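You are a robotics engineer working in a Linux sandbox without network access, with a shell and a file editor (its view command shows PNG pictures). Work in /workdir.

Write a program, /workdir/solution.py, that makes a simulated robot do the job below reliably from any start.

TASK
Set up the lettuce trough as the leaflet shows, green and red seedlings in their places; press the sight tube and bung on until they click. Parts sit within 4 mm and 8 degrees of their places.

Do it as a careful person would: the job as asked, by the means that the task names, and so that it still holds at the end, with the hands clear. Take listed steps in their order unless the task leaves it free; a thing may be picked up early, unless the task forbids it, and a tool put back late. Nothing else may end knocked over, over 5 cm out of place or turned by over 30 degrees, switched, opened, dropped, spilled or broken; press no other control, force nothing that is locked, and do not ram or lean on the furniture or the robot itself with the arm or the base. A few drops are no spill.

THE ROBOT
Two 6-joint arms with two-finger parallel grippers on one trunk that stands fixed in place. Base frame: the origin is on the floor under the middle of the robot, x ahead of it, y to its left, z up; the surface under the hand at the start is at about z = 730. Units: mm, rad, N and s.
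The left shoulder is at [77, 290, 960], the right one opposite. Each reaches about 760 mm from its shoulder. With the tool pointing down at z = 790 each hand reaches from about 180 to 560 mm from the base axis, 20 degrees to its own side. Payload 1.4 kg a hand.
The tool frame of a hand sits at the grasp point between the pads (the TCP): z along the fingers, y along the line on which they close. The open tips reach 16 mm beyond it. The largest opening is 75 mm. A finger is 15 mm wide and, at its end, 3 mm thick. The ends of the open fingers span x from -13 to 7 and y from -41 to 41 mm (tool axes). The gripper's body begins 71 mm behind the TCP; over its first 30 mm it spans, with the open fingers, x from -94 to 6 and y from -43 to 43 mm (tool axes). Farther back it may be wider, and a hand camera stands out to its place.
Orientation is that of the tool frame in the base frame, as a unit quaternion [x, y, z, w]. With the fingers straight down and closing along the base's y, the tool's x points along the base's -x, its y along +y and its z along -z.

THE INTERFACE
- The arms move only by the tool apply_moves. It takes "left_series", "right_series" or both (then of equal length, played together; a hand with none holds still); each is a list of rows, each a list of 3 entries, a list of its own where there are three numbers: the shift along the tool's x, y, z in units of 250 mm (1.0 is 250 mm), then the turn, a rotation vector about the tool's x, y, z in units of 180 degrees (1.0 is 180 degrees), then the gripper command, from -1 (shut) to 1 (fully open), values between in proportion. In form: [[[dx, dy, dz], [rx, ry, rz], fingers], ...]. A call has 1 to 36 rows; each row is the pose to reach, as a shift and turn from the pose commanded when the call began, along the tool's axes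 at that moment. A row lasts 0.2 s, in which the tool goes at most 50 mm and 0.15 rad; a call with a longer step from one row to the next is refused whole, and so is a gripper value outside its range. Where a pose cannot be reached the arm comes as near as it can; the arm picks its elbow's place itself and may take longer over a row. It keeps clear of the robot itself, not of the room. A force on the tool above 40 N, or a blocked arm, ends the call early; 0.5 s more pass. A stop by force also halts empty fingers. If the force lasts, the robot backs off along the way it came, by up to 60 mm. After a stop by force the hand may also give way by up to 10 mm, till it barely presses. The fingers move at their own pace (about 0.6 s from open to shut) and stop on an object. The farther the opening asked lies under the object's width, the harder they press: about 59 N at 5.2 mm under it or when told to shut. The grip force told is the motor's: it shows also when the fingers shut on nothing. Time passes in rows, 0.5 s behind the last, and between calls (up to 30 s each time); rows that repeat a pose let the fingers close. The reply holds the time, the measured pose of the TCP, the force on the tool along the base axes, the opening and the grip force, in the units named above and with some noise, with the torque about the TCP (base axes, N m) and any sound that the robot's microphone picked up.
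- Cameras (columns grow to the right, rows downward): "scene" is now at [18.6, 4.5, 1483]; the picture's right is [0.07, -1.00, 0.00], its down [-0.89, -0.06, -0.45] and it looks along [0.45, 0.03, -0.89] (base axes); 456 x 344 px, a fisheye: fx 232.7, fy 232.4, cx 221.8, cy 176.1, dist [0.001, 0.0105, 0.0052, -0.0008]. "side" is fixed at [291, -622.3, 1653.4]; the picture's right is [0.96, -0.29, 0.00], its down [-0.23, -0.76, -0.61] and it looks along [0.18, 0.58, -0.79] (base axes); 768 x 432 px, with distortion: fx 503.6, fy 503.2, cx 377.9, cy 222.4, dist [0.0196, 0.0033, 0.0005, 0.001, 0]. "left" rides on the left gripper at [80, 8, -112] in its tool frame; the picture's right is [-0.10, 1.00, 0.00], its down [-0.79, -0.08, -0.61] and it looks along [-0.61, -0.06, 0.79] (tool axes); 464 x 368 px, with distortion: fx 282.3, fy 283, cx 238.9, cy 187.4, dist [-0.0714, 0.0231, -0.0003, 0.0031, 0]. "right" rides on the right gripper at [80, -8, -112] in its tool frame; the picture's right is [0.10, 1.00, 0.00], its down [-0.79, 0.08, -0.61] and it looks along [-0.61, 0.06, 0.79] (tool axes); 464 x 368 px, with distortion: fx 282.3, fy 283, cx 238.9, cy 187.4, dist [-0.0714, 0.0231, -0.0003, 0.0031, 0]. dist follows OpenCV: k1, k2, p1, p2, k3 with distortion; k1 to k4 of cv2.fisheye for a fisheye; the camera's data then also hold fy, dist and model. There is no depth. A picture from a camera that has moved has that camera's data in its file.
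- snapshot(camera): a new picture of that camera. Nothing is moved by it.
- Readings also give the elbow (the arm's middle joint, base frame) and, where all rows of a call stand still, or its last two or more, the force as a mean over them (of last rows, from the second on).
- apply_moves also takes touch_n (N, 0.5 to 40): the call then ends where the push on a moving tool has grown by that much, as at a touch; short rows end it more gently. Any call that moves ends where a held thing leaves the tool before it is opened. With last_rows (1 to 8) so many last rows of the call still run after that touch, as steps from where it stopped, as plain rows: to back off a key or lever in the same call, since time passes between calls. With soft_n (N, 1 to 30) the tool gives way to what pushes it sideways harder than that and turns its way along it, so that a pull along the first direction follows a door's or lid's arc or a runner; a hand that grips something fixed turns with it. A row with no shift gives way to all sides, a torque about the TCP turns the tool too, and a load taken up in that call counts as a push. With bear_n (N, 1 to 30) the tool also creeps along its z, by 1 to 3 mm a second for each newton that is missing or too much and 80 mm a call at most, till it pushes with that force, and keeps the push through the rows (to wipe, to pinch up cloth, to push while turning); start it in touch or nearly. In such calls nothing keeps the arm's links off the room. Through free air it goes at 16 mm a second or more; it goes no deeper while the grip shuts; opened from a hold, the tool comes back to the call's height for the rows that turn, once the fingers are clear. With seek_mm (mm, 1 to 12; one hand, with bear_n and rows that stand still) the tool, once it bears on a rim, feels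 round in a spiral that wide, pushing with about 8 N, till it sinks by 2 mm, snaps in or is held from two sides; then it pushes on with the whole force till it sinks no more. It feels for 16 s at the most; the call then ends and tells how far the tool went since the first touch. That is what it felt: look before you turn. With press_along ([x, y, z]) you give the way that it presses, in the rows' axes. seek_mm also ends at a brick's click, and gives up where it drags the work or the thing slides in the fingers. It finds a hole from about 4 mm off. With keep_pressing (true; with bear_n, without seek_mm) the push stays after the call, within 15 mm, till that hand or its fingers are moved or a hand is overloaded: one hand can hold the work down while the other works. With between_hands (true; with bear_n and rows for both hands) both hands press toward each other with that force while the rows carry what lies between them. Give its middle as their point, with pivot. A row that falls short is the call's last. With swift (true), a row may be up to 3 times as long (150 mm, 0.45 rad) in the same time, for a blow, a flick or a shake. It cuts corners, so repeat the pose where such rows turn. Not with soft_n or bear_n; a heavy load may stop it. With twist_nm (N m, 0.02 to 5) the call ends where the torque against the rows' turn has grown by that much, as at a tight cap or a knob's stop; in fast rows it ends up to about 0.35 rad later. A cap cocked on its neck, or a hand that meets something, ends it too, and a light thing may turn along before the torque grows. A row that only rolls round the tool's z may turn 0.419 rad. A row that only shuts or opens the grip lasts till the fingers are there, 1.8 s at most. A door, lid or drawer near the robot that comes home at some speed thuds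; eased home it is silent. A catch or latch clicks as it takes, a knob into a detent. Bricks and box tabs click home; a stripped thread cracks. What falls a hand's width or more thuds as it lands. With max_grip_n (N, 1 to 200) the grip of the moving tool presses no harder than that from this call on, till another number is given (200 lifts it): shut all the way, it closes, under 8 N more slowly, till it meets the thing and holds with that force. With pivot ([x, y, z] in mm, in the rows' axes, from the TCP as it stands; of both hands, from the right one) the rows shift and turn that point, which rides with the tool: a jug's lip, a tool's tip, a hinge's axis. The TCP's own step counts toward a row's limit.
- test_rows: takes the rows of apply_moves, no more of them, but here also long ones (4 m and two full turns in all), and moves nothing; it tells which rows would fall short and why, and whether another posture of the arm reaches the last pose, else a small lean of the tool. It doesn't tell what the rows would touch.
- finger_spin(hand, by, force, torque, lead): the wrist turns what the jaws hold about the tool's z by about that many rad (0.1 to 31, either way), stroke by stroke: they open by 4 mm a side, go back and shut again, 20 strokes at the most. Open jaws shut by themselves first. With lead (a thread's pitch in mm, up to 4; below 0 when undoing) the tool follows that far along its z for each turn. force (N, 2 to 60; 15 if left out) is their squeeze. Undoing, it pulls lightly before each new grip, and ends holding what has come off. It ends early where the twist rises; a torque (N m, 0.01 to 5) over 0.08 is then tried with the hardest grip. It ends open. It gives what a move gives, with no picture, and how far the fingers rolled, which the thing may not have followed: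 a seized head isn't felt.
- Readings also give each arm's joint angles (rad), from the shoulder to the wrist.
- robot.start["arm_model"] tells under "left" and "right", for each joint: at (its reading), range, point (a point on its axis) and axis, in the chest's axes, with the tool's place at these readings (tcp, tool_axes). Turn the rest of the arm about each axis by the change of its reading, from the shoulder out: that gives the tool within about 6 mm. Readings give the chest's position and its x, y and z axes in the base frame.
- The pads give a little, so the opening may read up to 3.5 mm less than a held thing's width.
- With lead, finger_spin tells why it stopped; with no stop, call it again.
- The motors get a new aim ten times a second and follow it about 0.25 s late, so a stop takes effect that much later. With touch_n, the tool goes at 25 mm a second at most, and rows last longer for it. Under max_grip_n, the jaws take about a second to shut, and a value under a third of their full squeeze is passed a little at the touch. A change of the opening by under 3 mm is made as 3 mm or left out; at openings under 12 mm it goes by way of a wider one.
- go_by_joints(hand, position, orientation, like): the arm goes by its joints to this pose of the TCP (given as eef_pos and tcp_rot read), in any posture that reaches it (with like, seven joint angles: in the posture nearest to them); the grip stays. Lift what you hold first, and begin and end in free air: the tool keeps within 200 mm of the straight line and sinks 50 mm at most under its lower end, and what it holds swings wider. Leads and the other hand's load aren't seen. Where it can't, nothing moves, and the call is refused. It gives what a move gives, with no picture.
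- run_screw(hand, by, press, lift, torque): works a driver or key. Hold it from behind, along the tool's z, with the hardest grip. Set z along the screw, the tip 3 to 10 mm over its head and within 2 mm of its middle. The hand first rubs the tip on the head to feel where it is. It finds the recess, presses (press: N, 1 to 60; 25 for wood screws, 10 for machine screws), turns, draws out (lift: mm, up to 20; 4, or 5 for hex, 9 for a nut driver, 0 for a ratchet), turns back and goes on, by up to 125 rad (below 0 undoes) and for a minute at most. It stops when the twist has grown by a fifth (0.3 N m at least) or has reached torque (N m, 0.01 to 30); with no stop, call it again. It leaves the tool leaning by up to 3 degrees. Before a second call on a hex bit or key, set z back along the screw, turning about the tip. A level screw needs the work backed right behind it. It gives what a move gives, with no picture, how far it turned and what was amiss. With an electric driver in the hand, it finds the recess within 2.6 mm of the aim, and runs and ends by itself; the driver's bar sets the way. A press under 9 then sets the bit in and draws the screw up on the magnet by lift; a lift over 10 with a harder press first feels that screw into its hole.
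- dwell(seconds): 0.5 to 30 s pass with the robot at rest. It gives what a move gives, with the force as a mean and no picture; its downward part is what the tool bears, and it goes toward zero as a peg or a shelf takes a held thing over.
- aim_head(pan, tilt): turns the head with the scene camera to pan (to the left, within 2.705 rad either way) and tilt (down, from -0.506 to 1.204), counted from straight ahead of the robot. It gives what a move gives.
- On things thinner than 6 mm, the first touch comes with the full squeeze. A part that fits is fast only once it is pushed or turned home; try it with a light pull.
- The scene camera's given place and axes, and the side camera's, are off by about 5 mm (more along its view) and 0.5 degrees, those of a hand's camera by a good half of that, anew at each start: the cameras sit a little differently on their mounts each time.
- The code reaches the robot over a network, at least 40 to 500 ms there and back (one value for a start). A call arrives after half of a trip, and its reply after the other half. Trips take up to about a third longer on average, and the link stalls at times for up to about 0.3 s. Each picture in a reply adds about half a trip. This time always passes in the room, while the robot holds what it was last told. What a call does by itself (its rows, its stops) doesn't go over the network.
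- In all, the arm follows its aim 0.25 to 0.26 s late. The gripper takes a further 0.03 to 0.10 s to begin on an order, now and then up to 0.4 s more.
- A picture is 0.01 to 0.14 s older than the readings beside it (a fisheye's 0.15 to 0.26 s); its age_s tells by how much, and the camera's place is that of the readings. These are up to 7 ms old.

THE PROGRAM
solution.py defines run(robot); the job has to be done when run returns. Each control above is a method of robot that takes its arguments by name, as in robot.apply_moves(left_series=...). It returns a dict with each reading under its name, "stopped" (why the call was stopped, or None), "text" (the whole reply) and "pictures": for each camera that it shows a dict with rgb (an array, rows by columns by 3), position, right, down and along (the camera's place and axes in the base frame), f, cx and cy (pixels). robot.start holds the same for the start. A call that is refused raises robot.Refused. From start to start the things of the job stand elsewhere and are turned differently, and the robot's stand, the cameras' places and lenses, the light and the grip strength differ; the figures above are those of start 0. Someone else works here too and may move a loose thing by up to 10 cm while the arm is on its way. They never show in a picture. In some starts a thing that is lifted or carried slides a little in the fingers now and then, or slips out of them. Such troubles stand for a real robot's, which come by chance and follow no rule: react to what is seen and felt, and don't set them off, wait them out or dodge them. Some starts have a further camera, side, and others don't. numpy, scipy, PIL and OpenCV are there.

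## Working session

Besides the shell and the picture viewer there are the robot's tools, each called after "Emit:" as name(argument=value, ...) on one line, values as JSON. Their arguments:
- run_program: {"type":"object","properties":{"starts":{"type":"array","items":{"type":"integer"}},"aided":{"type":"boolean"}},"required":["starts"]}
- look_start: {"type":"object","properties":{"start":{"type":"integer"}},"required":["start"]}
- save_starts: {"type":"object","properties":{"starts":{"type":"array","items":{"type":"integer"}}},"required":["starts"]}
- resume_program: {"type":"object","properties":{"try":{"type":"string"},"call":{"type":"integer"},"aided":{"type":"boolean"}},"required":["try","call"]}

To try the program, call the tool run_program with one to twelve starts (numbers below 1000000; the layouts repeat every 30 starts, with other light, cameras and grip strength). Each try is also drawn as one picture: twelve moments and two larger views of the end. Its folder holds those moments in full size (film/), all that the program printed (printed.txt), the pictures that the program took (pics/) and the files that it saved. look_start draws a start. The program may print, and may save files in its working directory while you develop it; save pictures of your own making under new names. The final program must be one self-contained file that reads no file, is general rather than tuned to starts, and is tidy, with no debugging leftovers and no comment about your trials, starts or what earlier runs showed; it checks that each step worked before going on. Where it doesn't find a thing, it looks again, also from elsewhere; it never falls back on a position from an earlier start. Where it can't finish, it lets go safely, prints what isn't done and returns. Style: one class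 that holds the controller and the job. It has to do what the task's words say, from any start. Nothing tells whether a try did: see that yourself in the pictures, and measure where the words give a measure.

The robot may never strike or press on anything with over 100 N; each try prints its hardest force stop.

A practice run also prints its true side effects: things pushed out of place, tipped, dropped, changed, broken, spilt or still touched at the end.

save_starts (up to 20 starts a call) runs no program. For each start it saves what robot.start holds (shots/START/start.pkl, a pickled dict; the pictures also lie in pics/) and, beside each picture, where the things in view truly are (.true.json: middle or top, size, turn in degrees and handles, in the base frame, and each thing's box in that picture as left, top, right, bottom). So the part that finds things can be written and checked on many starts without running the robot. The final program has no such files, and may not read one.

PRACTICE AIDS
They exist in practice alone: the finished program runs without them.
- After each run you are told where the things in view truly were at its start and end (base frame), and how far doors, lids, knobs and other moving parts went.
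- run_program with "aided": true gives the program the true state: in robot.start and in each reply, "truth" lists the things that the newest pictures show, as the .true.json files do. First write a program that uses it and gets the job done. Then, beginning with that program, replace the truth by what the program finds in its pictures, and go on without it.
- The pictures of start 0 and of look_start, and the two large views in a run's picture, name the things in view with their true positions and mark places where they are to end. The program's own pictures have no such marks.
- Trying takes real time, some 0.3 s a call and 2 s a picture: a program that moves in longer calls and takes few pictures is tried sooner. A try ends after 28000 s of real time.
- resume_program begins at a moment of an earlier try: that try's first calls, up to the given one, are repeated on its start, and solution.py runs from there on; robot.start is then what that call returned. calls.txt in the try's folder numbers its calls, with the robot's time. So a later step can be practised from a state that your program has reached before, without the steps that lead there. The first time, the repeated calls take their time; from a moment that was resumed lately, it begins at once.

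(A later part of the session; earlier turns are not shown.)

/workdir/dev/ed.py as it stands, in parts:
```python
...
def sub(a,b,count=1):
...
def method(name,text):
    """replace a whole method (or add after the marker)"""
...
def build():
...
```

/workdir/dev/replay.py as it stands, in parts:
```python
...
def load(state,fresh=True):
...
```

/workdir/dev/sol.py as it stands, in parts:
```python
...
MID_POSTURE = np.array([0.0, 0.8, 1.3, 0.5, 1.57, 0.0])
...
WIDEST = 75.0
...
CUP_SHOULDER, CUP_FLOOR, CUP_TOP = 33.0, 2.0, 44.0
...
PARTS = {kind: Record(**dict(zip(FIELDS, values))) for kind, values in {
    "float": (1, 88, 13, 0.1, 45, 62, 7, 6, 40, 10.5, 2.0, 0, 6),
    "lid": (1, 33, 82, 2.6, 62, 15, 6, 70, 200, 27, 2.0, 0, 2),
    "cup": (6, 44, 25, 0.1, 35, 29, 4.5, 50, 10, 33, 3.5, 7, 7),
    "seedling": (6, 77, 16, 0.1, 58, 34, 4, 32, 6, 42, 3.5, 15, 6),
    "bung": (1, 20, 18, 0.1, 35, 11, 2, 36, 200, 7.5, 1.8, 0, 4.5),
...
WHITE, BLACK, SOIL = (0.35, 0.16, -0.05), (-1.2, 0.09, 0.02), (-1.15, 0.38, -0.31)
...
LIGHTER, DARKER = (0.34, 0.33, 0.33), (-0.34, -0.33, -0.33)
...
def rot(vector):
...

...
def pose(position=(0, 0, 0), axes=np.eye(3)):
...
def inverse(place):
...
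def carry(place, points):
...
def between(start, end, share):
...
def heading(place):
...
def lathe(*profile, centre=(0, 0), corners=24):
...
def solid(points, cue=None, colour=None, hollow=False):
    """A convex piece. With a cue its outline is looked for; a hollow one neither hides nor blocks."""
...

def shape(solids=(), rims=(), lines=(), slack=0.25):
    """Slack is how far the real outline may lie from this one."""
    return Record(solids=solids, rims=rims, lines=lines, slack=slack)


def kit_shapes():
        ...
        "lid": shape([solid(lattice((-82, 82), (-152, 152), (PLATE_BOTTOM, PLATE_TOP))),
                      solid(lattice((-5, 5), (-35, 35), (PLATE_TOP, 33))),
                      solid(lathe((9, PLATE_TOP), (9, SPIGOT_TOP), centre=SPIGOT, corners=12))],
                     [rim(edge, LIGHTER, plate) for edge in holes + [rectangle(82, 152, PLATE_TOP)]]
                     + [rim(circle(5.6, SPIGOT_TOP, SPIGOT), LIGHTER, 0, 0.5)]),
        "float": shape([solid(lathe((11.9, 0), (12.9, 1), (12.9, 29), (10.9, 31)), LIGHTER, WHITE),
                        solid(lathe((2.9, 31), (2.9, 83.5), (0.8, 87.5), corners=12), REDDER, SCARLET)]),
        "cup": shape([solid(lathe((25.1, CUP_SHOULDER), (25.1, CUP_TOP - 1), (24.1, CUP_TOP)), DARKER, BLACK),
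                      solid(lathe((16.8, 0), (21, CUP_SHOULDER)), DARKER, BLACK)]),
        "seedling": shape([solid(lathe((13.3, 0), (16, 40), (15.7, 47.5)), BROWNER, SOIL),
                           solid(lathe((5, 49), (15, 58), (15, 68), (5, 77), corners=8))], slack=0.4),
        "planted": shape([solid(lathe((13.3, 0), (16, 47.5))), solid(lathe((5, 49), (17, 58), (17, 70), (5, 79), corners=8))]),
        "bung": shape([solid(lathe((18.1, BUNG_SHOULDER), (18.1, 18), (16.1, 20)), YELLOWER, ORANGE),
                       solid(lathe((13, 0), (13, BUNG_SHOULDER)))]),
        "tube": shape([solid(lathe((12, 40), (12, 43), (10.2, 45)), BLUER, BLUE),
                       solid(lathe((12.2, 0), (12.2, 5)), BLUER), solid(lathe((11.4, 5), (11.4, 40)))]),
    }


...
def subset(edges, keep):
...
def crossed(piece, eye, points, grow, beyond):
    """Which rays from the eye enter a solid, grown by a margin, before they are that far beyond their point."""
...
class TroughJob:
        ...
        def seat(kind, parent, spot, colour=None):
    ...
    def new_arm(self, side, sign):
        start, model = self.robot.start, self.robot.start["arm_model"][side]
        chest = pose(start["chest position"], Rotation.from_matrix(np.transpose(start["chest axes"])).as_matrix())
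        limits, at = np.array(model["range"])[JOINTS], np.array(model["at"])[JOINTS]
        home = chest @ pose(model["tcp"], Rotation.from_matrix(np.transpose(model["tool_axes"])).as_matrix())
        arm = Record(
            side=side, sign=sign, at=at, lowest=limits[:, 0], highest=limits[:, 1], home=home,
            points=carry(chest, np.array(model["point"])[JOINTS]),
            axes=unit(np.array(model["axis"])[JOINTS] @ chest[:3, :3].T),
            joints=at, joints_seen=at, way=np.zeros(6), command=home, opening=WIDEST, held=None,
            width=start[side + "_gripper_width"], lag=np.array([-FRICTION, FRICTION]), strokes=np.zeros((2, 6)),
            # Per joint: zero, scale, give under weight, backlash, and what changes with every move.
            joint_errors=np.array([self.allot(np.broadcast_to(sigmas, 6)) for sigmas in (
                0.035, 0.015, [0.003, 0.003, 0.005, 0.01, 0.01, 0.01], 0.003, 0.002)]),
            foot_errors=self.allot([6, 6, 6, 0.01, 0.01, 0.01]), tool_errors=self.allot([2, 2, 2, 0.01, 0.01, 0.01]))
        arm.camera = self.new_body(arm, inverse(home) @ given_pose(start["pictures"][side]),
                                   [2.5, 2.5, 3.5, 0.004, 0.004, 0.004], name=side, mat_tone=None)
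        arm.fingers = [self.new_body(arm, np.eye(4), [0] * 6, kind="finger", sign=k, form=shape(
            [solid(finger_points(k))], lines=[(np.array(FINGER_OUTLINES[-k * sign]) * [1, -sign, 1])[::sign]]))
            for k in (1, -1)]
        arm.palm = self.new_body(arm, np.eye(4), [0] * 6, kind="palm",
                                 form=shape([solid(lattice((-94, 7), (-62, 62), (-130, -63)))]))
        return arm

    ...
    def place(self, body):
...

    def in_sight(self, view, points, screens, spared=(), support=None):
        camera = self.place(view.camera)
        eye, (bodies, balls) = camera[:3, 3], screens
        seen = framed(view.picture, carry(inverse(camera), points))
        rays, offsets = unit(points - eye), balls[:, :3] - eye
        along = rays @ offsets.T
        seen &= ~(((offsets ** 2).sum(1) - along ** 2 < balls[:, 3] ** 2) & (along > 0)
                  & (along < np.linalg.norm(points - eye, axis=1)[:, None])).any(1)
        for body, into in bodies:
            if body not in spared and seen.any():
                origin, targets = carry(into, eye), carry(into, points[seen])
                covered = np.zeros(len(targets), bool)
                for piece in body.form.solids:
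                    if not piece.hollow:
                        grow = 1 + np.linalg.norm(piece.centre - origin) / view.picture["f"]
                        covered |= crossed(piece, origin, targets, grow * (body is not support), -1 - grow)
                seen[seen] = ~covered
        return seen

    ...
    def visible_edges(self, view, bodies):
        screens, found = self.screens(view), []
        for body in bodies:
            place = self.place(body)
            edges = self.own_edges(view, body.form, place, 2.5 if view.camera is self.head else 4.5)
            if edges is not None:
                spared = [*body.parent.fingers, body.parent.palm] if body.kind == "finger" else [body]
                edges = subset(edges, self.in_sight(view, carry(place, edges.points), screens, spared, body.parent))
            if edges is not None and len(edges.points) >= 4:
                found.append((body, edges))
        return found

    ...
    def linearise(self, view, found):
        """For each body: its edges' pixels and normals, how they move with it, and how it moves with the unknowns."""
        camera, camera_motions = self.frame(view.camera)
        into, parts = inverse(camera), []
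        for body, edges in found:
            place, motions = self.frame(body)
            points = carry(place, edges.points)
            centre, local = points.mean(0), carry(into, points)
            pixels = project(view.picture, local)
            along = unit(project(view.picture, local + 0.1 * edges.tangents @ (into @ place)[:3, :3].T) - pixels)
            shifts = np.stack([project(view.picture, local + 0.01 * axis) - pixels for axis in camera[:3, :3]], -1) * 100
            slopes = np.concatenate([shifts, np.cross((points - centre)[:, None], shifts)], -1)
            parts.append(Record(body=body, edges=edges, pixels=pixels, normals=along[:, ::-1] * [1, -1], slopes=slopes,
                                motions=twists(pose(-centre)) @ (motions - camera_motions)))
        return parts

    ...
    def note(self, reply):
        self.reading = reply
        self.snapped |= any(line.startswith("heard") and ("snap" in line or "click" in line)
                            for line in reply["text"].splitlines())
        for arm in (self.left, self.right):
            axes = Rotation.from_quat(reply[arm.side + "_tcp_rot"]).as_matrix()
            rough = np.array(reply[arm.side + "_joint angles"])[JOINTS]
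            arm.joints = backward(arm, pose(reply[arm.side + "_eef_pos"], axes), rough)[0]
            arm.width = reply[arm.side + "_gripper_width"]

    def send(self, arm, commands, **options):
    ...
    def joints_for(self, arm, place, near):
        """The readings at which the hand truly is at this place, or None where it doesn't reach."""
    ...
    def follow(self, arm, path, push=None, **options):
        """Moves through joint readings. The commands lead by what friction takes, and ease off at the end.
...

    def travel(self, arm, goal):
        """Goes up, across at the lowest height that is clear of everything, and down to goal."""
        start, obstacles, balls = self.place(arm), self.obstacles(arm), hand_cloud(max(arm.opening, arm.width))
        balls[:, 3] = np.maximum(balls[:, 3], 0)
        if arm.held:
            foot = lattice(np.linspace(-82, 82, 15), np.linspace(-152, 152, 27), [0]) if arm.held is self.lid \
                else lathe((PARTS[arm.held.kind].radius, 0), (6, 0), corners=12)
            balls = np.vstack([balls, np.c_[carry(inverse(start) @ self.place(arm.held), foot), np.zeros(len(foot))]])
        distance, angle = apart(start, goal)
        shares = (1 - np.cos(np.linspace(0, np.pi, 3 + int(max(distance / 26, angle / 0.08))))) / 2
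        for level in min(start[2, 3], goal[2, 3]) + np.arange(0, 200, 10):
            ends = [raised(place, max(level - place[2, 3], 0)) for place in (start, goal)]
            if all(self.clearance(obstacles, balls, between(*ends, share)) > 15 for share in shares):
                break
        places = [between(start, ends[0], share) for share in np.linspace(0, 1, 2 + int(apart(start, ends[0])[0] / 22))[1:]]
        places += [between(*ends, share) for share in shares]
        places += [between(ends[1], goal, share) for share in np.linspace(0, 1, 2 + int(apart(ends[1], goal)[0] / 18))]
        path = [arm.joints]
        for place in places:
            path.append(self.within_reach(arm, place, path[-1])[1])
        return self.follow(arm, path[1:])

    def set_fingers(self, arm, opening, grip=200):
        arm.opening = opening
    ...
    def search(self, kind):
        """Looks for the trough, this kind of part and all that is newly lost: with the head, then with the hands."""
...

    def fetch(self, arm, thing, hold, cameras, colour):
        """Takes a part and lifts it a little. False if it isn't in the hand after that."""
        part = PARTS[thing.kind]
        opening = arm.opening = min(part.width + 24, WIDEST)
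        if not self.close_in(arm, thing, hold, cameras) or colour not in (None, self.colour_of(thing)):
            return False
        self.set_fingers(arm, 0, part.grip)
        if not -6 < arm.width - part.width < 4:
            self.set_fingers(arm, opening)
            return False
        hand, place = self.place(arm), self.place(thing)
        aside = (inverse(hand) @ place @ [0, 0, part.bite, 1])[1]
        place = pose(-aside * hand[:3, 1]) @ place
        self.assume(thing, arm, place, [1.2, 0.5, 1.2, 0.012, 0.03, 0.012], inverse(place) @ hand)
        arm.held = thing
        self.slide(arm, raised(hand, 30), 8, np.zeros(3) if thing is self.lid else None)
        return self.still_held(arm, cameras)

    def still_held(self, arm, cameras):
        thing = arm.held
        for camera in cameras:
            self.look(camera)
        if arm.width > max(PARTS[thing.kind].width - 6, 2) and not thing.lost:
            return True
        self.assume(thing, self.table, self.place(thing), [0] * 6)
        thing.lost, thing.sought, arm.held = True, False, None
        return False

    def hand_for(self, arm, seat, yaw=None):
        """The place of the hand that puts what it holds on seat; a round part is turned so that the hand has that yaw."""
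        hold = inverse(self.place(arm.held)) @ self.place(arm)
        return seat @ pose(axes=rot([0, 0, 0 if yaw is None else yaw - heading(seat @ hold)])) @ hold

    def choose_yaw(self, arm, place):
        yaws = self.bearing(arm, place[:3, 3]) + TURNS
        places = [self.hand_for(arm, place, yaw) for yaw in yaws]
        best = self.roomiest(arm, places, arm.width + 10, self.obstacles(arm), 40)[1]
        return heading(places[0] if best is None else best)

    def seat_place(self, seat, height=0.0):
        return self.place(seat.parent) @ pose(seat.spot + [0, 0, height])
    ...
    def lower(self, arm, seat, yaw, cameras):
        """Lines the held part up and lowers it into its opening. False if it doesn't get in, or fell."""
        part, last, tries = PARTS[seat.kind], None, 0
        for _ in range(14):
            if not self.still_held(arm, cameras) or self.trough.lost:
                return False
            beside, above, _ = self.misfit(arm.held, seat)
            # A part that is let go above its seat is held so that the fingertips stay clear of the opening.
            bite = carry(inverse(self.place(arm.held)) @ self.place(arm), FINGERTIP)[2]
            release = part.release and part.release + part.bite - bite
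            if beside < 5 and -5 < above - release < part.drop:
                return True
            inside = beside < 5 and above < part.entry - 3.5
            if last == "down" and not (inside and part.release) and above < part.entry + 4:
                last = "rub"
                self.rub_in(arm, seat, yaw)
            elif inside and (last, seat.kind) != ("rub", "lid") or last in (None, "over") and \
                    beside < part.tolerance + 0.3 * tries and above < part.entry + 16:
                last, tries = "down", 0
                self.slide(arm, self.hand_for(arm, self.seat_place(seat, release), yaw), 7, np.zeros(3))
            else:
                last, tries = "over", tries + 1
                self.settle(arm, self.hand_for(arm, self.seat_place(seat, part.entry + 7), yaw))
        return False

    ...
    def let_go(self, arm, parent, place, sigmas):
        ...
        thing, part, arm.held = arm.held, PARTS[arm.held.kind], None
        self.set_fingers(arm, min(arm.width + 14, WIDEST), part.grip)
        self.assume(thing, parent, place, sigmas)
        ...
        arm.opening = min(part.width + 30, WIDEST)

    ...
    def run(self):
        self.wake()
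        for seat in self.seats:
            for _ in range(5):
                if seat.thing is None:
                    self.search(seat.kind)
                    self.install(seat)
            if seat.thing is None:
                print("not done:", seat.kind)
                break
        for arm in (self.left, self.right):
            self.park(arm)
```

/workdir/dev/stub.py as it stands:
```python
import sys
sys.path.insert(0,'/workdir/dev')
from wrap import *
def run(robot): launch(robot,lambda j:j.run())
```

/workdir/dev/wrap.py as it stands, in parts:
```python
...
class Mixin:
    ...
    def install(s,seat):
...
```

```bash
cd /workdir; cat > /tmp/e1.py <<'E'
import sys;sys.path.insert(0,'/workdir/dev')
from ed import *
# dark backdrops
sub('''def shape(solids=(), rims=(), lines=(), slack=0.25):
    """Slack is how far the real outline may lie from this one."""
    return Record(solids=solids, rims=rims, lines=lines, slack=slack)''','''def shape(solids=(), rims=(), lines=(), slack=0.25, dark=False):
    """Slack is how far the real outline may lie from this one. Dark shapes show no edge against each other."""
    return Record(solids=solids, rims=rims, lines=lines, slack=slack, dark=dark)''')
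sub('''(21, CUP_SHOULDER)), DARKER, BLACK)]),''','''(21, CUP_SHOULDER)), DARKER, BLACK)], dark=True),''')
sub('''corners=8))], slack=0.4),''','''corners=8))], slack=0.4, dark=True),''')
sub('''        "planted": shape([solid(lathe((13.3, 0), (16, 47.5))), solid(lathe((5, 49), (17, 58), (17, 70), (5, 79), corners=8))]),''',
'''        "planted": shape([solid(lathe((13.3, 0), (16, 47.5))),
                          solid(lathe((5, 49), (17, 58), (17, 70), (5, 79), corners=8))], dark=True),''')
sub('''[1, -sign, 1])[::sign]]))''','''[1, -sign, 1])[::sign]],
            dark=True)) ''' .rstrip())
sub("def in_sight(self, view, points, screens, spared=(), support=None):","def in_sight(self, view, points, screens, spared=(), support=None, dark=False):")
sub('''                        covered |= crossed(piece, origin, targets, grow * (body is not support), -1 - grow)''',
'''                        beyond = 500 if dark and body.form.dark else -1 - grow
                        covered |= crossed(piece, origin, targets, grow * (body is not support), beyond)''')
sub('''                edges = subset(edges, self.in_sight(view, carry(place, edges.points), screens, spared, body.parent))''',
'''                points = carry(place, edges.points)
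                edges = subset(edges, self.in_sight(view, points, screens, spared, body.parent, body.form.dark))''')
# grip
sub('''            arm.width = reply[arm.side + "_gripper_width"]
''','''            arm.width, arm.squeeze = reply[arm.side + "_gripper_width"], reply[arm.side + "_grasp_force"]
''')
sub('''            width=start[side + "_gripper_width"], lag=''','''            width=WIDEST, squeeze=0.0, lag=''')
sub('''        self.set_fingers(arm, 0, part.grip)
        if not -6 < arm.width - part.width < 4:
''','''        if not self.grip(arm, part):
''')
sub('''    def fetch(self, arm''','''    def grips(self, arm, part):
        return arm.squeeze > 1 and max(part.width - 6, 2) < arm.width < part.width + 4

    def grip(self, arm, part):
        """Closes the fingers on a part; on a soft one from just outside, by the shortest stroke that they make."""
        if part.grip:
            self.set_fingers(arm, 0, part.grip)
        else:
            self.set_fingers(arm, part.width + 0.8)
            for _ in range(2):
                if not self.grips(arm, part):
                    self.set_fingers(arm, arm.width - 2.5)
        return self.grips(arm, part)

    def fetch(self, arm''')
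sub("if arm.width > max(PARTS[thing.kind].width - 6, 2) and not thing.lost:","if self.grips(arm, PARTS[thing.kind]) and not thing.lost:")
sub('''"seedling": (6, 77, 16, 0.1, 58, 34, 4, 32, 6, 42,''','''"seedling": (6, 77, 16, 0.1, 58, 34, 4, 32, None, 42,''')
sub("self.set_fingers(arm, min(arm.width + 14, WIDEST), part.grip)","self.set_fingers(arm, min(arm.width + 14, WIDEST), part.grip or 200)")
# travel
sub('''    def travel(self, arm, goal):
        """Goes up, across at the lowest height that is clear of everything, and down to goal."""''','''    def route(self, arm, goal, margin):
        """Joints for a way up, across at the lowest height that is clear of everything, and down to goal."""''')
sub("between(*ends, share)) > 15 for","between(*ends, share)) > margin for")
sub('''        return self.follow(arm, path[1:])

    def set_fingers''','''        return path[1:]

    def travel(self, arm, goal):
        """Goes to a place; after a stop, by a higher way. It ends early where the part in the hand is gone."""
        for margin in (15, 25, 45, 45):
            if self.follow(arm, self.route(arm, goal, margin)) or arm.held and not self.grips(arm, PARTS[arm.held.kind]):
                return
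        raise RuntimeError(f"the way of the {arm.side} hand is blocked")

    def set_fingers''')
method('hand_for','''
    def hand_for(self, arm, seat, yaw=None):
        """The place of the hand that puts what it holds on seat; a round part is turned so that the hand has that yaw.

        A part that has come to lean in the fingers is righted as far as the arm's reach allows.
        """
        hold = inverse(self.place(arm.held)) @ self.place(arm)
        turned = seat @ pose(axes=rot([0, 0, 0 if yaw is None else yaw - heading(seat @ hold)]))
        places = [turned @ pose(axes=between(np.eye(4), arm.hold @ inverse(hold), share)[:3, :3]) @ hold
                  for share in (0, 0.25, 0.5, 0.75, 1)]
        return next((place for place in places if self.joints_for(arm, place, MID_POSTURE) is not None), places[0])
''')
sub("        arm.held = thing\n","        arm.held, arm.hold = thing, hold\n")
sub("opening=WIDEST, held=None,","opening=WIDEST, held=None, hold=None,")
sub('''            if last == "down" and not (inside and part.release) and above < part.entry + 4:''','''            if last == "down" and not part.release and above < part.entry + 4:''')
sub('''        for seat in self.seats:
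            for _ in range(5):
                if seat.thing is None:
                    self.search(seat.kind)
                    self.install(seat)
            if seat.thing is None:
                print("not done:", seat.kind)
                break
''','''        for seat in self.seats:
            for _ in range(5):
                if seat.thing is None:
                    self.search(seat.kind)
                    self.install(seat)
            if seat.thing is None:
                print("not done:", seat.kind)
                if seat.kind in ("float", "lid", "cup"):
                    break
''')
build()
E
python3 /tmp/e1.py; cp dev/stub.py solution.py; python3 - <<'E'
import pickle,numpy as np
s=pickle.load(open('/workdir/runs/039_start8/log.pkl','rb'))['start']
print(np.round(s['arm_model']['right']['range'],2).tolist())
E
nproc; free -g | head -2
```

```text
[[-2.58, 3.02], [-1.54, 2.06], [0.0, 0.0], [0.03, 3.05], [-1.54, 1.54], [0.03, 3.11], [-2.06, 2.06]]
2
               total        used        free      shared  buff/cache   available
Mem:               3           0           3           0           0           3
```

Emit:
run_program(starts=[1,2,3,5,6,9,12,13], aided=true)

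```text
start 1: the program ran to its end; ended at 596 s after 306 calls; force stops 0; side effects: none; picture: runs/040_start1/film.png
truly, at the start (base frame, mm): lettuce trough middle [478.0, 32.0, 773.0], turned -90.0 degrees; level float middle [634.0, -204.0, 783.0], turned -90.0 degrees; trough lid middle [652.0, 31.0, 755.0], turned -90.0 degrees; net cup middle [456.0, 267.0, 761.0], turned -90.0 degrees; green lettuce seedling middle [453.0, -278.0, 777.0], turned -90.0 degrees; net cup middle [456.0, 342.0, 761.0], turned -90.0 degrees; red lettuce seedling middle [454.0, -203.0, 777.0], turned -40.0 degrees; net cup middle [456.0, 417.0, 761.0], turned -90.0 degrees; green lettuce seedling middle [533.0, -279.0, 777.0], turned 10.0 degrees; net cup middle [536.0, 266.0, 761.0], turned -90.0 degrees; red lettuce seedling middle [453.0, -353.0, 777.0], turned 60.0 degrees; net cup middle [536.0, 341.0, 761.0], turned -90.0 degrees; green lettuce seedling middle [533.0, -354.0, 777.0], turned 110.0 degrees; net cup middle [536.0, 416.0, 761.0], turned -90.0 degrees; red lettuce seedling middle [534.0, -204.0, 777.0], turned 160.0 degrees; sight tube middle [633.0, -279.0, 762.0], turned -90.0 degrees
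truly, at the end (base frame, mm): lettuce trough middle [477.0, 32.0, 773.0], turned -90.0 degrees; level float middle [507.0, -86.0, 787.0], turned -75.0 degrees; trough lid middle [476.0, 32.0, 816.0], turned -90.0 degrees; net cup middle [521.0, -16.0, 798.0], turned -143.0 degrees; green lettuce seedling middle [520.0, 62.0, 818.0], turned -57.0 degrees; net cup middle [519.0, 63.0, 798.0], turned -133.0 degrees; red lettuce seedling middle [519.0, 139.0, 818.0], turned -12.0 degrees; net cup middle [432.0, -15.0, 798.0], turned -147.0 degrees; green lettuce seedling middle [432.0, 139.0, 818.0], turned 55.0 degrees; net cup middle [519.0, 141.0, 798.0], turned -141.0 degrees; red lettuce seedling middle [432.0, 63.0, 818.0], turned 110.0 degrees; net cup middle [431.0, 63.0, 798.0], turned -139.0 degrees; green lettuce seedling middle [431.0, -15.0, 818.0], turned 152.0 degrees; net cup middle [432.0, 139.0, 798.0], turned -127.0 degrees; red lettuce seedling middle [519.0, -16.0, 818.0], turned 179.0 degrees; sight tube middle [506.0, -86.0, 834.0], turned -67.0 degrees
real 718 sim 596 calls 306

start 2: the program ran to its end; ended at 723 s after 350 calls; force stops 0; side effects: none; picture: runs/040_start2/film.png
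truly, at the start (base frame, mm): lettuce trough middle [480.0, 43.0, 773.0], turned -90.0 degrees; level float middle [638.0, -192.0, 783.0], turned -90.0 degrees; trough lid middle [654.0, 43.0, 755.0], turned -90.0 degrees; net cup middle [456.0, 277.0, 761.0], turned -90.0 degrees; green lettuce seedling middle [458.0, -268.0, 777.0], turned -90.0 degrees; net cup middle [456.0, 352.0, 761.0], turned -90.0 degrees; red lettuce seedling middle [458.0, -193.0, 777.0], turned -40.0 degrees; net cup middle [456.0, 427.0, 761.0], turned -90.0 degrees; green lettuce seedling middle [538.0, -267.0, 777.0], turned 10.0 degrees; net cup middle [536.0, 278.0, 761.0], turned -90.0 degrees; red lettuce seedling middle [459.0, -343.0, 777.0], turned 60.0 degrees; net cup middle [536.0, 353.0, 761.0], turned -90.0 degrees; green lettuce seedling middle [539.0, -342.0, 777.0], turned 110.0 degrees; net cup middle [536.0, 428.0, 761.0], turned -90.0 degrees; red lettuce seedling middle [538.0, -192.0, 777.0], turned 160.0 degrees; sight tube middle [638.0, -267.0, 762.0], turned -90.0 degrees
truly, at the end (base frame, mm): lettuce trough middle [480.0, 43.0, 773.0], turned -90.0 degrees; level float middle [510.0, -75.0, 787.0], turned -88.0 degrees; trough lid middle [479.0, 44.0, 816.0], turned -90.0 degrees; net cup middle [523.0, -4.0, 798.0], turned -141.0 degrees; green lettuce seedling middle [522.0, 74.0, 818.0], turned -56.0 degrees; net cup middle [523.0, 73.0, 798.0], turned -134.0 degrees; red lettuce seedling middle [521.0, 150.0, 818.0], turned -11.0 degrees; net cup middle [435.0, -5.0, 798.0], turned -145.0 degrees; green lettuce seedling middle [433.0, 151.0, 818.0], turned 56.0 degrees; net cup middle [522.0, 152.0, 798.0], turned -140.0 degrees; red lettuce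 seedling middle [523.0, -2.0, 818.0], turned 99.0 degrees; net cup middle [434.0, 75.0, 798.0], turned -138.0 degrees; green lettuce seedling middle [437.0, -4.0, 818.0], turned 152.0 degrees; net cup middle [434.0, 152.0, 798.0], turned -125.0 degrees; red lettuce seedling middle [435.0, 75.0, 818.0], turned -168.0 degrees; sight tube middle [510.0, -74.0, 834.0], turned -68.0 degrees
real 914 sim 723 calls 350

start 3: the program ran to its end; ended at 584 s after 314 calls; force stops 0; side effects: none; picture: runs/040_start3/film.png
truly, at the start (base frame, mm): lettuce trough middle [488.0, 30.0, 773.0], turned -90.0 degrees; level float middle [645.0, -205.0, 783.0], turned -90.0 degrees; trough lid middle [662.0, 30.0, 755.0], turned -90.0 degrees; net cup middle [465.0, 265.0, 761.0], turned -90.0 degrees; green lettuce seedling middle [465.0, -280.0, 777.0], turned -90.0 degrees; net cup middle [465.0, 340.0, 761.0], turned -90.0 degrees; red lettuce seedling middle [465.0, -205.0, 777.0], turned -40.0 degrees; net cup middle [465.0, 415.0, 761.0], turned -90.0 degrees; green lettuce seedling middle [545.0, -280.0, 777.0], turned 10.0 degrees; net cup middle [545.0, 265.0, 761.0], turned -90.0 degrees; red lettuce seedling middle [465.0, -355.0, 777.0], turned 60.0 degrees; net cup middle [545.0, 340.0, 761.0], turned -90.0 degrees; green lettuce seedling middle [545.0, -355.0, 777.0], turned 110.0 degrees; net cup middle [545.0, 415.0, 761.0], turned -90.0 degrees; red lettuce seedling middle [545.0, -205.0, 777.0], turned 160.0 degrees; sight tube middle [645.0, -280.0, 762.0], turned -90.0 degrees
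truly, at the end (base frame, mm): lettuce trough middle [488.0, 30.0, 773.0], turned -90.0 degrees; level float middle [518.0, -88.0, 787.0], turned -76.0 degrees; trough lid middle [487.0, 30.0, 816.0], turned -90.0 degrees; net cup middle [531.0, -18.0, 798.0], turned -143.0 degrees; green lettuce seedling middle [529.0, 58.0, 818.0], turned -57.0 degrees; net cup middle [531.0, 58.0, 798.0], turned -146.0 degrees; red lettuce seedling middle [532.0, 136.0, 818.0], turned -12.0 degrees; net cup middle [444.0, -17.0, 798.0], turned -146.0 degrees; green lettuce seedling middle [443.0, 138.0, 818.0], turned 55.0 degrees; net cup middle [531.0, 137.0, 798.0], turned -117.0 degrees; red lettuce seedling middle [532.0, -19.0, 818.0], turned 97.0 degrees; net cup middle [444.0, 61.0, 798.0], turned -138.0 degrees; green lettuce seedling middle [443.0, -18.0, 818.0], turned 151.0 degrees; net cup middle [443.0, 139.0, 798.0], turned -126.0 degrees; red lettuce seedling middle [443.0, 60.0, 818.0], turned -169.0 degrees; sight tube middle [517.0, -88.0, 834.0], turned -68.0 degrees
real 710 sim 584 calls 314

start 5: the program ran to its end; ended at 598 s after 335 calls; force stops 0; side effects: none; picture: runs/040_start5/film.png
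truly, at the start (base frame, mm): lettuce trough middle [477.0, 31.0, 773.0], turned -89.0 degrees; level float middle [637.0, -202.0, 783.0], turned -89.0 degrees; trough lid middle [651.0, 33.0, 755.0], turned -89.0 degrees; net cup middle [451.0, 266.0, 761.0], turned -89.0 degrees; green lettuce seedling middle [458.0, -279.0, 777.0], turned -89.0 degrees; net cup middle [450.0, 341.0, 761.0], turned -89.0 degrees; red lettuce seedling middle [457.0, -204.0, 777.0], turned -39.0 degrees; net cup middle [449.0, 416.0, 761.0], turned -89.0 degrees; green lettuce seedling middle [538.0, -278.0, 777.0], turned 11.0 degrees; net cup middle [531.0, 267.0, 761.0], turned -89.0 degrees; red lettuce seedling middle [458.0, -354.0, 777.0], turned 61.0 degrees; net cup middle [530.0, 342.0, 761.0], turned -89.0 degrees; green lettuce seedling middle [538.0, -353.0, 777.0], turned 111.0 degrees; net cup middle [529.0, 417.0, 761.0], turned -89.0 degrees; red lettuce seedling middle [537.0, -203.0, 777.0], turned 161.0 degrees; sight tube middle [638.0, -277.0, 762.0], turned -89.0 degrees
truly, at the end (base frame, mm): lettuce trough middle [477.0, 31.0, 773.0], turned -89.0 degrees; level float middle [510.0, -86.0, 787.0], turned -74.0 degrees; trough lid middle [477.0, 32.0, 816.0], turned -90.0 degrees; net cup middle [522.0, -17.0, 798.0], turned -140.0 degrees; green lettuce seedling middle [520.0, 62.0, 818.0], turned -55.0 degrees; net cup middle [522.0, 63.0, 798.0], turned -132.0 degrees; red lettuce seedling middle [520.0, 140.0, 818.0], turned -10.0 degrees; net cup middle [521.0, 141.0, 798.0], turned -127.0 degrees; green lettuce seedling middle [433.0, 141.0, 818.0], turned 56.0 degrees; net cup middle [433.0, 63.0, 798.0], turned -119.0 degrees; red lettuce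 seedling middle [435.0, 62.0, 818.0], turned 116.0 degrees; net cup middle [433.0, -15.0, 798.0], turned -150.0 degrees; green lettuce seedling middle [433.0, -17.0, 818.0], turned 153.0 degrees; net cup middle [432.0, 140.0, 798.0], turned -127.0 degrees; red lettuce seedling middle [521.0, -15.0, 818.0], turned 180.0 degrees; sight tube middle [507.0, -86.0, 834.0], turned -79.0 degrees
real 787 sim 598 calls 335

start 6: the program ran to its end; ended at 672 s after 344 calls; force stops 0; side effects: none; picture: runs/040_start6/film.png
truly, at the start (base frame, mm): lettuce trough middle [480.0, 35.0, 773.0], turned -90.0 degrees; level float middle [637.0, -200.0, 783.0], turned -90.0 degrees; trough lid middle [654.0, 35.0, 755.0], turned -90.0 degrees; net cup middle [458.0, 270.0, 761.0], turned -90.0 degrees; green lettuce seedling middle [457.0, -275.0, 777.0], turned -90.0 degrees; net cup middle [458.0, 345.0, 761.0], turned -90.0 degrees; red lettuce seedling middle [457.0, -200.0, 777.0], turned -40.0 degrees; net cup middle [458.0, 420.0, 761.0], turned -90.0 degrees; green lettuce seedling middle [537.0, -275.0, 777.0], turned 10.0 degrees; net cup middle [538.0, 270.0, 761.0], turned -90.0 degrees; red lettuce seedling middle [457.0, -350.0, 777.0], turned 60.0 degrees; net cup middle [538.0, 345.0, 761.0], turned -90.0 degrees; green lettuce seedling middle [537.0, -350.0, 777.0], turned 110.0 degrees; net cup middle [538.0, 420.0, 761.0], turned -90.0 degrees; red lettuce seedling middle [537.0, -200.0, 777.0], turned 160.0 degrees; sight tube middle [637.0, -275.0, 762.0], turned -90.0 degrees
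truly, at the end (base frame, mm): lettuce trough middle [479.0, 36.0, 773.0], turned -90.0 degrees; level float middle [507.0, -82.0, 787.0], turned -75.0 degrees; trough lid middle [480.0, 36.0, 816.0], turned -90.0 degrees; net cup middle [524.0, -14.0, 798.0], turned -143.0 degrees; green lettuce seedling middle [524.0, 66.0, 818.0], turned -58.0 degrees; net cup middle [525.0, 65.0, 798.0], turned -134.0 degrees; red lettuce seedling middle [524.0, 146.0, 818.0], turned -18.0 degrees; net cup middle [436.0, -13.0, 798.0], turned -146.0 degrees; green lettuce seedling middle [436.0, 144.0, 818.0], turned 59.0 degrees; net cup middle [524.0, 145.0, 798.0], turned -142.0 degrees; red lettuce seedling middle [523.0, -13.0, 818.0], turned 98.0 degrees; net cup middle [436.0, 67.0, 798.0], turned -138.0 degrees; green lettuce seedling middle [436.0, -13.0, 818.0], turned 152.0 degrees; net cup middle [437.0, 145.0, 798.0], turned -126.0 degrees; red lettuce seedling middle [435.0, 66.0, 818.0], turned -168.0 degrees; sight tube middle [509.0, -83.0, 834.0], turned -68.0 degrees
real 785 sim 672 calls 344

start 9: the program ran to its end; ended at 674 s after 306 calls; force stops 0; side effects: none; picture: runs/040_start9/film.png
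truly, at the start (base frame, mm): lettuce trough middle [484.0, 30.0, 773.0], turned -90.0 degrees; level float middle [643.0, -204.0, 783.0], turned -90.0 degrees; trough lid middle [658.0, 31.0, 755.0], turned -90.0 degrees; net cup middle [459.0, 265.0, 761.0], turned -90.0 degrees; green lettuce seedling middle [463.0, -280.0, 777.0], turned -90.0 degrees; net cup middle [458.0, 340.0, 761.0], turned -90.0 degrees; red lettuce seedling middle [463.0, -205.0, 777.0], turned -40.0 degrees; net cup middle [458.0, 415.0, 761.0], turned -90.0 degrees; green lettuce seedling middle [543.0, -279.0, 777.0], turned 10.0 degrees; net cup middle [539.0, 265.0, 761.0], turned -90.0 degrees; red lettuce seedling middle [464.0, -355.0, 777.0], turned 60.0 degrees; net cup middle [538.0, 340.0, 761.0], turned -90.0 degrees; green lettuce seedling middle [544.0, -354.0, 777.0], turned 110.0 degrees; net cup middle [538.0, 415.0, 761.0], turned -90.0 degrees; red lettuce seedling middle [543.0, -204.0, 777.0], turned 160.0 degrees; sight tube middle [643.0, -279.0, 762.0], turned -90.0 degrees
truly, at the end (base frame, mm): lettuce trough middle [483.0, 30.0, 773.0], turned -89.0 degrees; level float middle [514.0, -88.0, 787.0], turned -75.0 degrees; trough lid middle [482.0, 31.0, 816.0], turned -89.0 degrees; net cup middle [527.0, -18.0, 798.0], turned -142.0 degrees; green lettuce seedling middle [524.0, 60.0, 818.0], turned -55.0 degrees; net cup middle [526.0, 60.0, 798.0], turned -146.0 degrees; red lettuce seedling middle [524.0, 138.0, 818.0], turned -10.0 degrees; net cup middle [437.0, -17.0, 798.0], turned -147.0 degrees; green lettuce seedling middle [437.0, 137.0, 818.0], turned 58.0 degrees; net cup middle [525.0, 139.0, 798.0], turned -67.0 degrees; red lettuce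 seedling middle [437.0, 59.0, 818.0], turned 113.0 degrees; net cup middle [438.0, 60.0, 798.0], turned -139.0 degrees; green lettuce seedling middle [439.0, -18.0, 818.0], turned 153.0 degrees; net cup middle [437.0, 139.0, 798.0], turned -127.0 degrees; red lettuce seedling middle [526.0, -17.0, 818.0], turned -180.0 degrees; sight tube middle [513.0, -87.0, 834.0], turned -67.0 degrees
not done: bung
 real 747 sim 674 calls 306

start 12: the program ran to its end; ended at 618 s after 300 calls; force stops 0; side effects: none; picture: runs/040_start12/film.png
truly, at the start (base frame, mm): lettuce trough middle [484.0, 43.0, 773.0], turned -90.0 degrees; level float middle [642.0, -191.0, 783.0], turned -90.0 degrees; trough lid middle [658.0, 44.0, 755.0], turned -90.0 degrees; net cup middle [459.0, 278.0, 761.0], turned -90.0 degrees; green lettuce seedling middle [463.0, -267.0, 777.0], turned -90.0 degrees; net cup middle [459.0, 353.0, 761.0], turned -90.0 degrees; red lettuce seedling middle [462.0, -192.0, 777.0], turned -40.0 degrees; net cup middle [458.0, 428.0, 761.0], turned -90.0 degrees; green lettuce seedling middle [543.0, -267.0, 777.0], turned 10.0 degrees; net cup middle [539.0, 278.0, 761.0], turned -90.0 degrees; red lettuce seedling middle [463.0, -342.0, 777.0], turned 60.0 degrees; net cup middle [539.0, 353.0, 761.0], turned -90.0 degrees; green lettuce seedling middle [543.0, -342.0, 777.0], turned 110.0 degrees; net cup middle [538.0, 428.0, 761.0], turned -90.0 degrees; red lettuce seedling middle [542.0, -192.0, 777.0], turned 160.0 degrees; sight tube middle [643.0, -266.0, 762.0], turned -90.0 degrees
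truly, at the end (base frame, mm): lettuce trough middle [483.0, 43.0, 773.0], turned -90.0 degrees; level float middle [487.0, -75.0, 778.0], turned -82.0 degrees; trough lid middle [482.0, 42.0, 816.0], turned -90.0 degrees; net cup middle [527.0, -5.0, 798.0], turned -142.0 degrees; green lettuce seedling middle [526.0, 72.0, 818.0], turned -57.0 degrees; net cup middle [527.0, 73.0, 798.0], turned -146.0 degrees; red lettuce seedling middle [525.0, 150.0, 818.0], turned -12.0 degrees; net cup middle [438.0, -5.0, 798.0], turned -146.0 degrees; green lettuce seedling middle [439.0, 151.0, 818.0], turned 57.0 degrees; net cup middle [525.0, 152.0, 798.0], turned -69.0 degrees; red lettuce seedling middle [440.0, 73.0, 818.0], turned 110.0 degrees; net cup middle [438.0, 74.0, 798.0], turned -138.0 degrees; green lettuce seedling middle [439.0, -6.0, 818.0], turned 153.0 degrees; net cup middle [437.0, 150.0, 798.0], turned -125.0 degrees; red lettuce seedling middle [527.0, -6.0, 818.0], turned 180.0 degrees; sight tube middle [513.0, -75.0, 834.0], turned -67.0 degrees
real 718 sim 618 calls 300

start 13: the program ran to its end; ended at 605 s after 330 calls; force stops 0; side effects: none; picture: runs/040_start13/film.png
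truly, at the start (base frame, mm): lettuce trough middle [474.0, 40.0, 773.0], turned -89.0 degrees; level float middle [634.0, -192.0, 783.0], turned -89.0 degrees; trough lid middle [648.0, 43.0, 755.0], turned -89.0 degrees; net cup middle [448.0, 275.0, 761.0], turned -89.0 degrees; green lettuce seedling middle [456.0, -270.0, 777.0], turned -89.0 degrees; net cup middle [447.0, 350.0, 761.0], turned -89.0 degrees; red lettuce seedling middle [454.0, -195.0, 777.0], turned -39.0 degrees; net cup middle [446.0, 425.0, 761.0], turned -89.0 degrees; green lettuce seedling middle [536.0, -269.0, 777.0], turned 11.0 degrees; net cup middle [528.0, 276.0, 761.0], turned -89.0 degrees; red lettuce seedling middle [457.0, -345.0, 777.0], turned 61.0 degrees; net cup middle [527.0, 351.0, 761.0], turned -89.0 degrees; green lettuce seedling middle [537.0, -344.0, 777.0], turned 111.0 degrees; net cup middle [526.0, 426.0, 761.0], turned -89.0 degrees; red lettuce seedling middle [534.0, -194.0, 777.0], turned 161.0 degrees; sight tube middle [636.0, -267.0, 762.0], turned -89.0 degrees
truly, at the end (base frame, mm): lettuce trough middle [473.0, 41.0, 773.0], turned -89.0 degrees; level float middle [506.0, -77.0, 787.0], turned -74.0 degrees; trough lid middle [472.0, 41.0, 816.0], turned -89.0 degrees; net cup middle [517.0, -5.0, 798.0], turned -141.0 degrees; green lettuce seedling middle [514.0, 71.0, 818.0], turned -55.0 degrees; net cup middle [515.0, 72.0, 798.0], turned -134.0 degrees; red lettuce seedling middle [513.0, 149.0, 818.0], turned -7.0 degrees; net cup middle [429.0, -6.0, 798.0], turned -145.0 degrees; green lettuce seedling middle [428.0, 149.0, 818.0], turned 58.0 degrees; net cup middle [515.0, 150.0, 798.0], turned -124.0 degrees; red lettuce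 seedling middle [429.0, 70.0, 818.0], turned 112.0 degrees; net cup middle [428.0, 71.0, 798.0], turned -139.0 degrees; green lettuce seedling middle [430.0, -7.0, 818.0], turned 154.0 degrees; net cup middle [427.0, 149.0, 798.0], turned -128.0 degrees; red lettuce seedling middle [518.0, -6.0, 818.0], turned 175.0 degrees; sight tube middle [504.0, -76.0, 834.0], turned -67.0 degrees
real 751 sim 605 calls 330
```

```bash
cd /workdir; for d in runs/040_*; do echo == $d; grep -E "==== END.*FAIL|LOST|TEXT|Traceback|Error" $d/trace.txt | grep -v "heard: *a snap\|snap" | cut -c1-170 | head -20; done
```

```text
== runs/040_start1
== runs/040_start12
   # 168 TEXT ['stopped in row 2 (right hand): the held thing left the tool; the commanded pose is now the measured one']
   # 198 TEXT ['stopped in row 2 (right hand): the held thing left the tool; the commanded pose is now the measured one']
   # 213 TEXT ['stopped in row 2 (right hand): the held thing left the tool; the commanded pose is now the measured one']
== runs/040_start13
   # 211 TEXT ['stopped in row 2 (right hand): the held thing left the tool; the commanded pose is now the measured one']
   # 214 TEXT ['stopped in row 5 (right hand): the held thing left the tool; the commanded pose is now the measured one']
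== runs/040_start2
== runs/040_start3
   # 169 TEXT ['stopped in row 2 (right hand): the held thing left the tool; the commanded pose is now the measured one']
== runs/040_start5
#101 t174 look left jump [-0.3  0.1  0.5] 0.2 cup65:0.20 cup41:0.78 fing66:0.12 fing51:0.31 LOST cup 
#101 t174 ==== END 4 FAILED
   # 211 TEXT ['stopped in row 2 (right hand): the held thing left the tool; the commanded pose is now the measured one']
   # 229 TEXT ['stopped in row 17 (right hand): the held thing left the tool; the commanded pose is now the measured one']
== runs/040_start6
   # 173 TEXT ['stopped in row 2 (right hand): the held thing left the tool; the commanded pose is now the measured one']
   # 208 TEXT ['stopped in row 16 (right hand): the held thing left the tool; the commanded pose is now the measured one']
   # 221 TEXT ['stopped in row 2 (right hand): the held thing left the tool; the commanded pose is now the measured one']
== runs/040_start9
   # 161 TEXT ['stopped in row 2 (right hand): the held thing left the tool; the commanded pose is now the measured one']
   # 208 TEXT ['stopped in row 2 (right hand): the held thing left the tool; the commanded pose is now the measured one']
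   # 223 TEXT ['stopped in row 2 (right hand): the held thing left the tool; the commanded pose is now the measured one']
#256 t565 ==== END 14 FAILED
#258 t568 ==== END 14 FAILED
#266 t584 ==== END 14 FAILED
#268 t587 ==== END 14 FAILED
#278 t606 ==== END 14 FAILED
```

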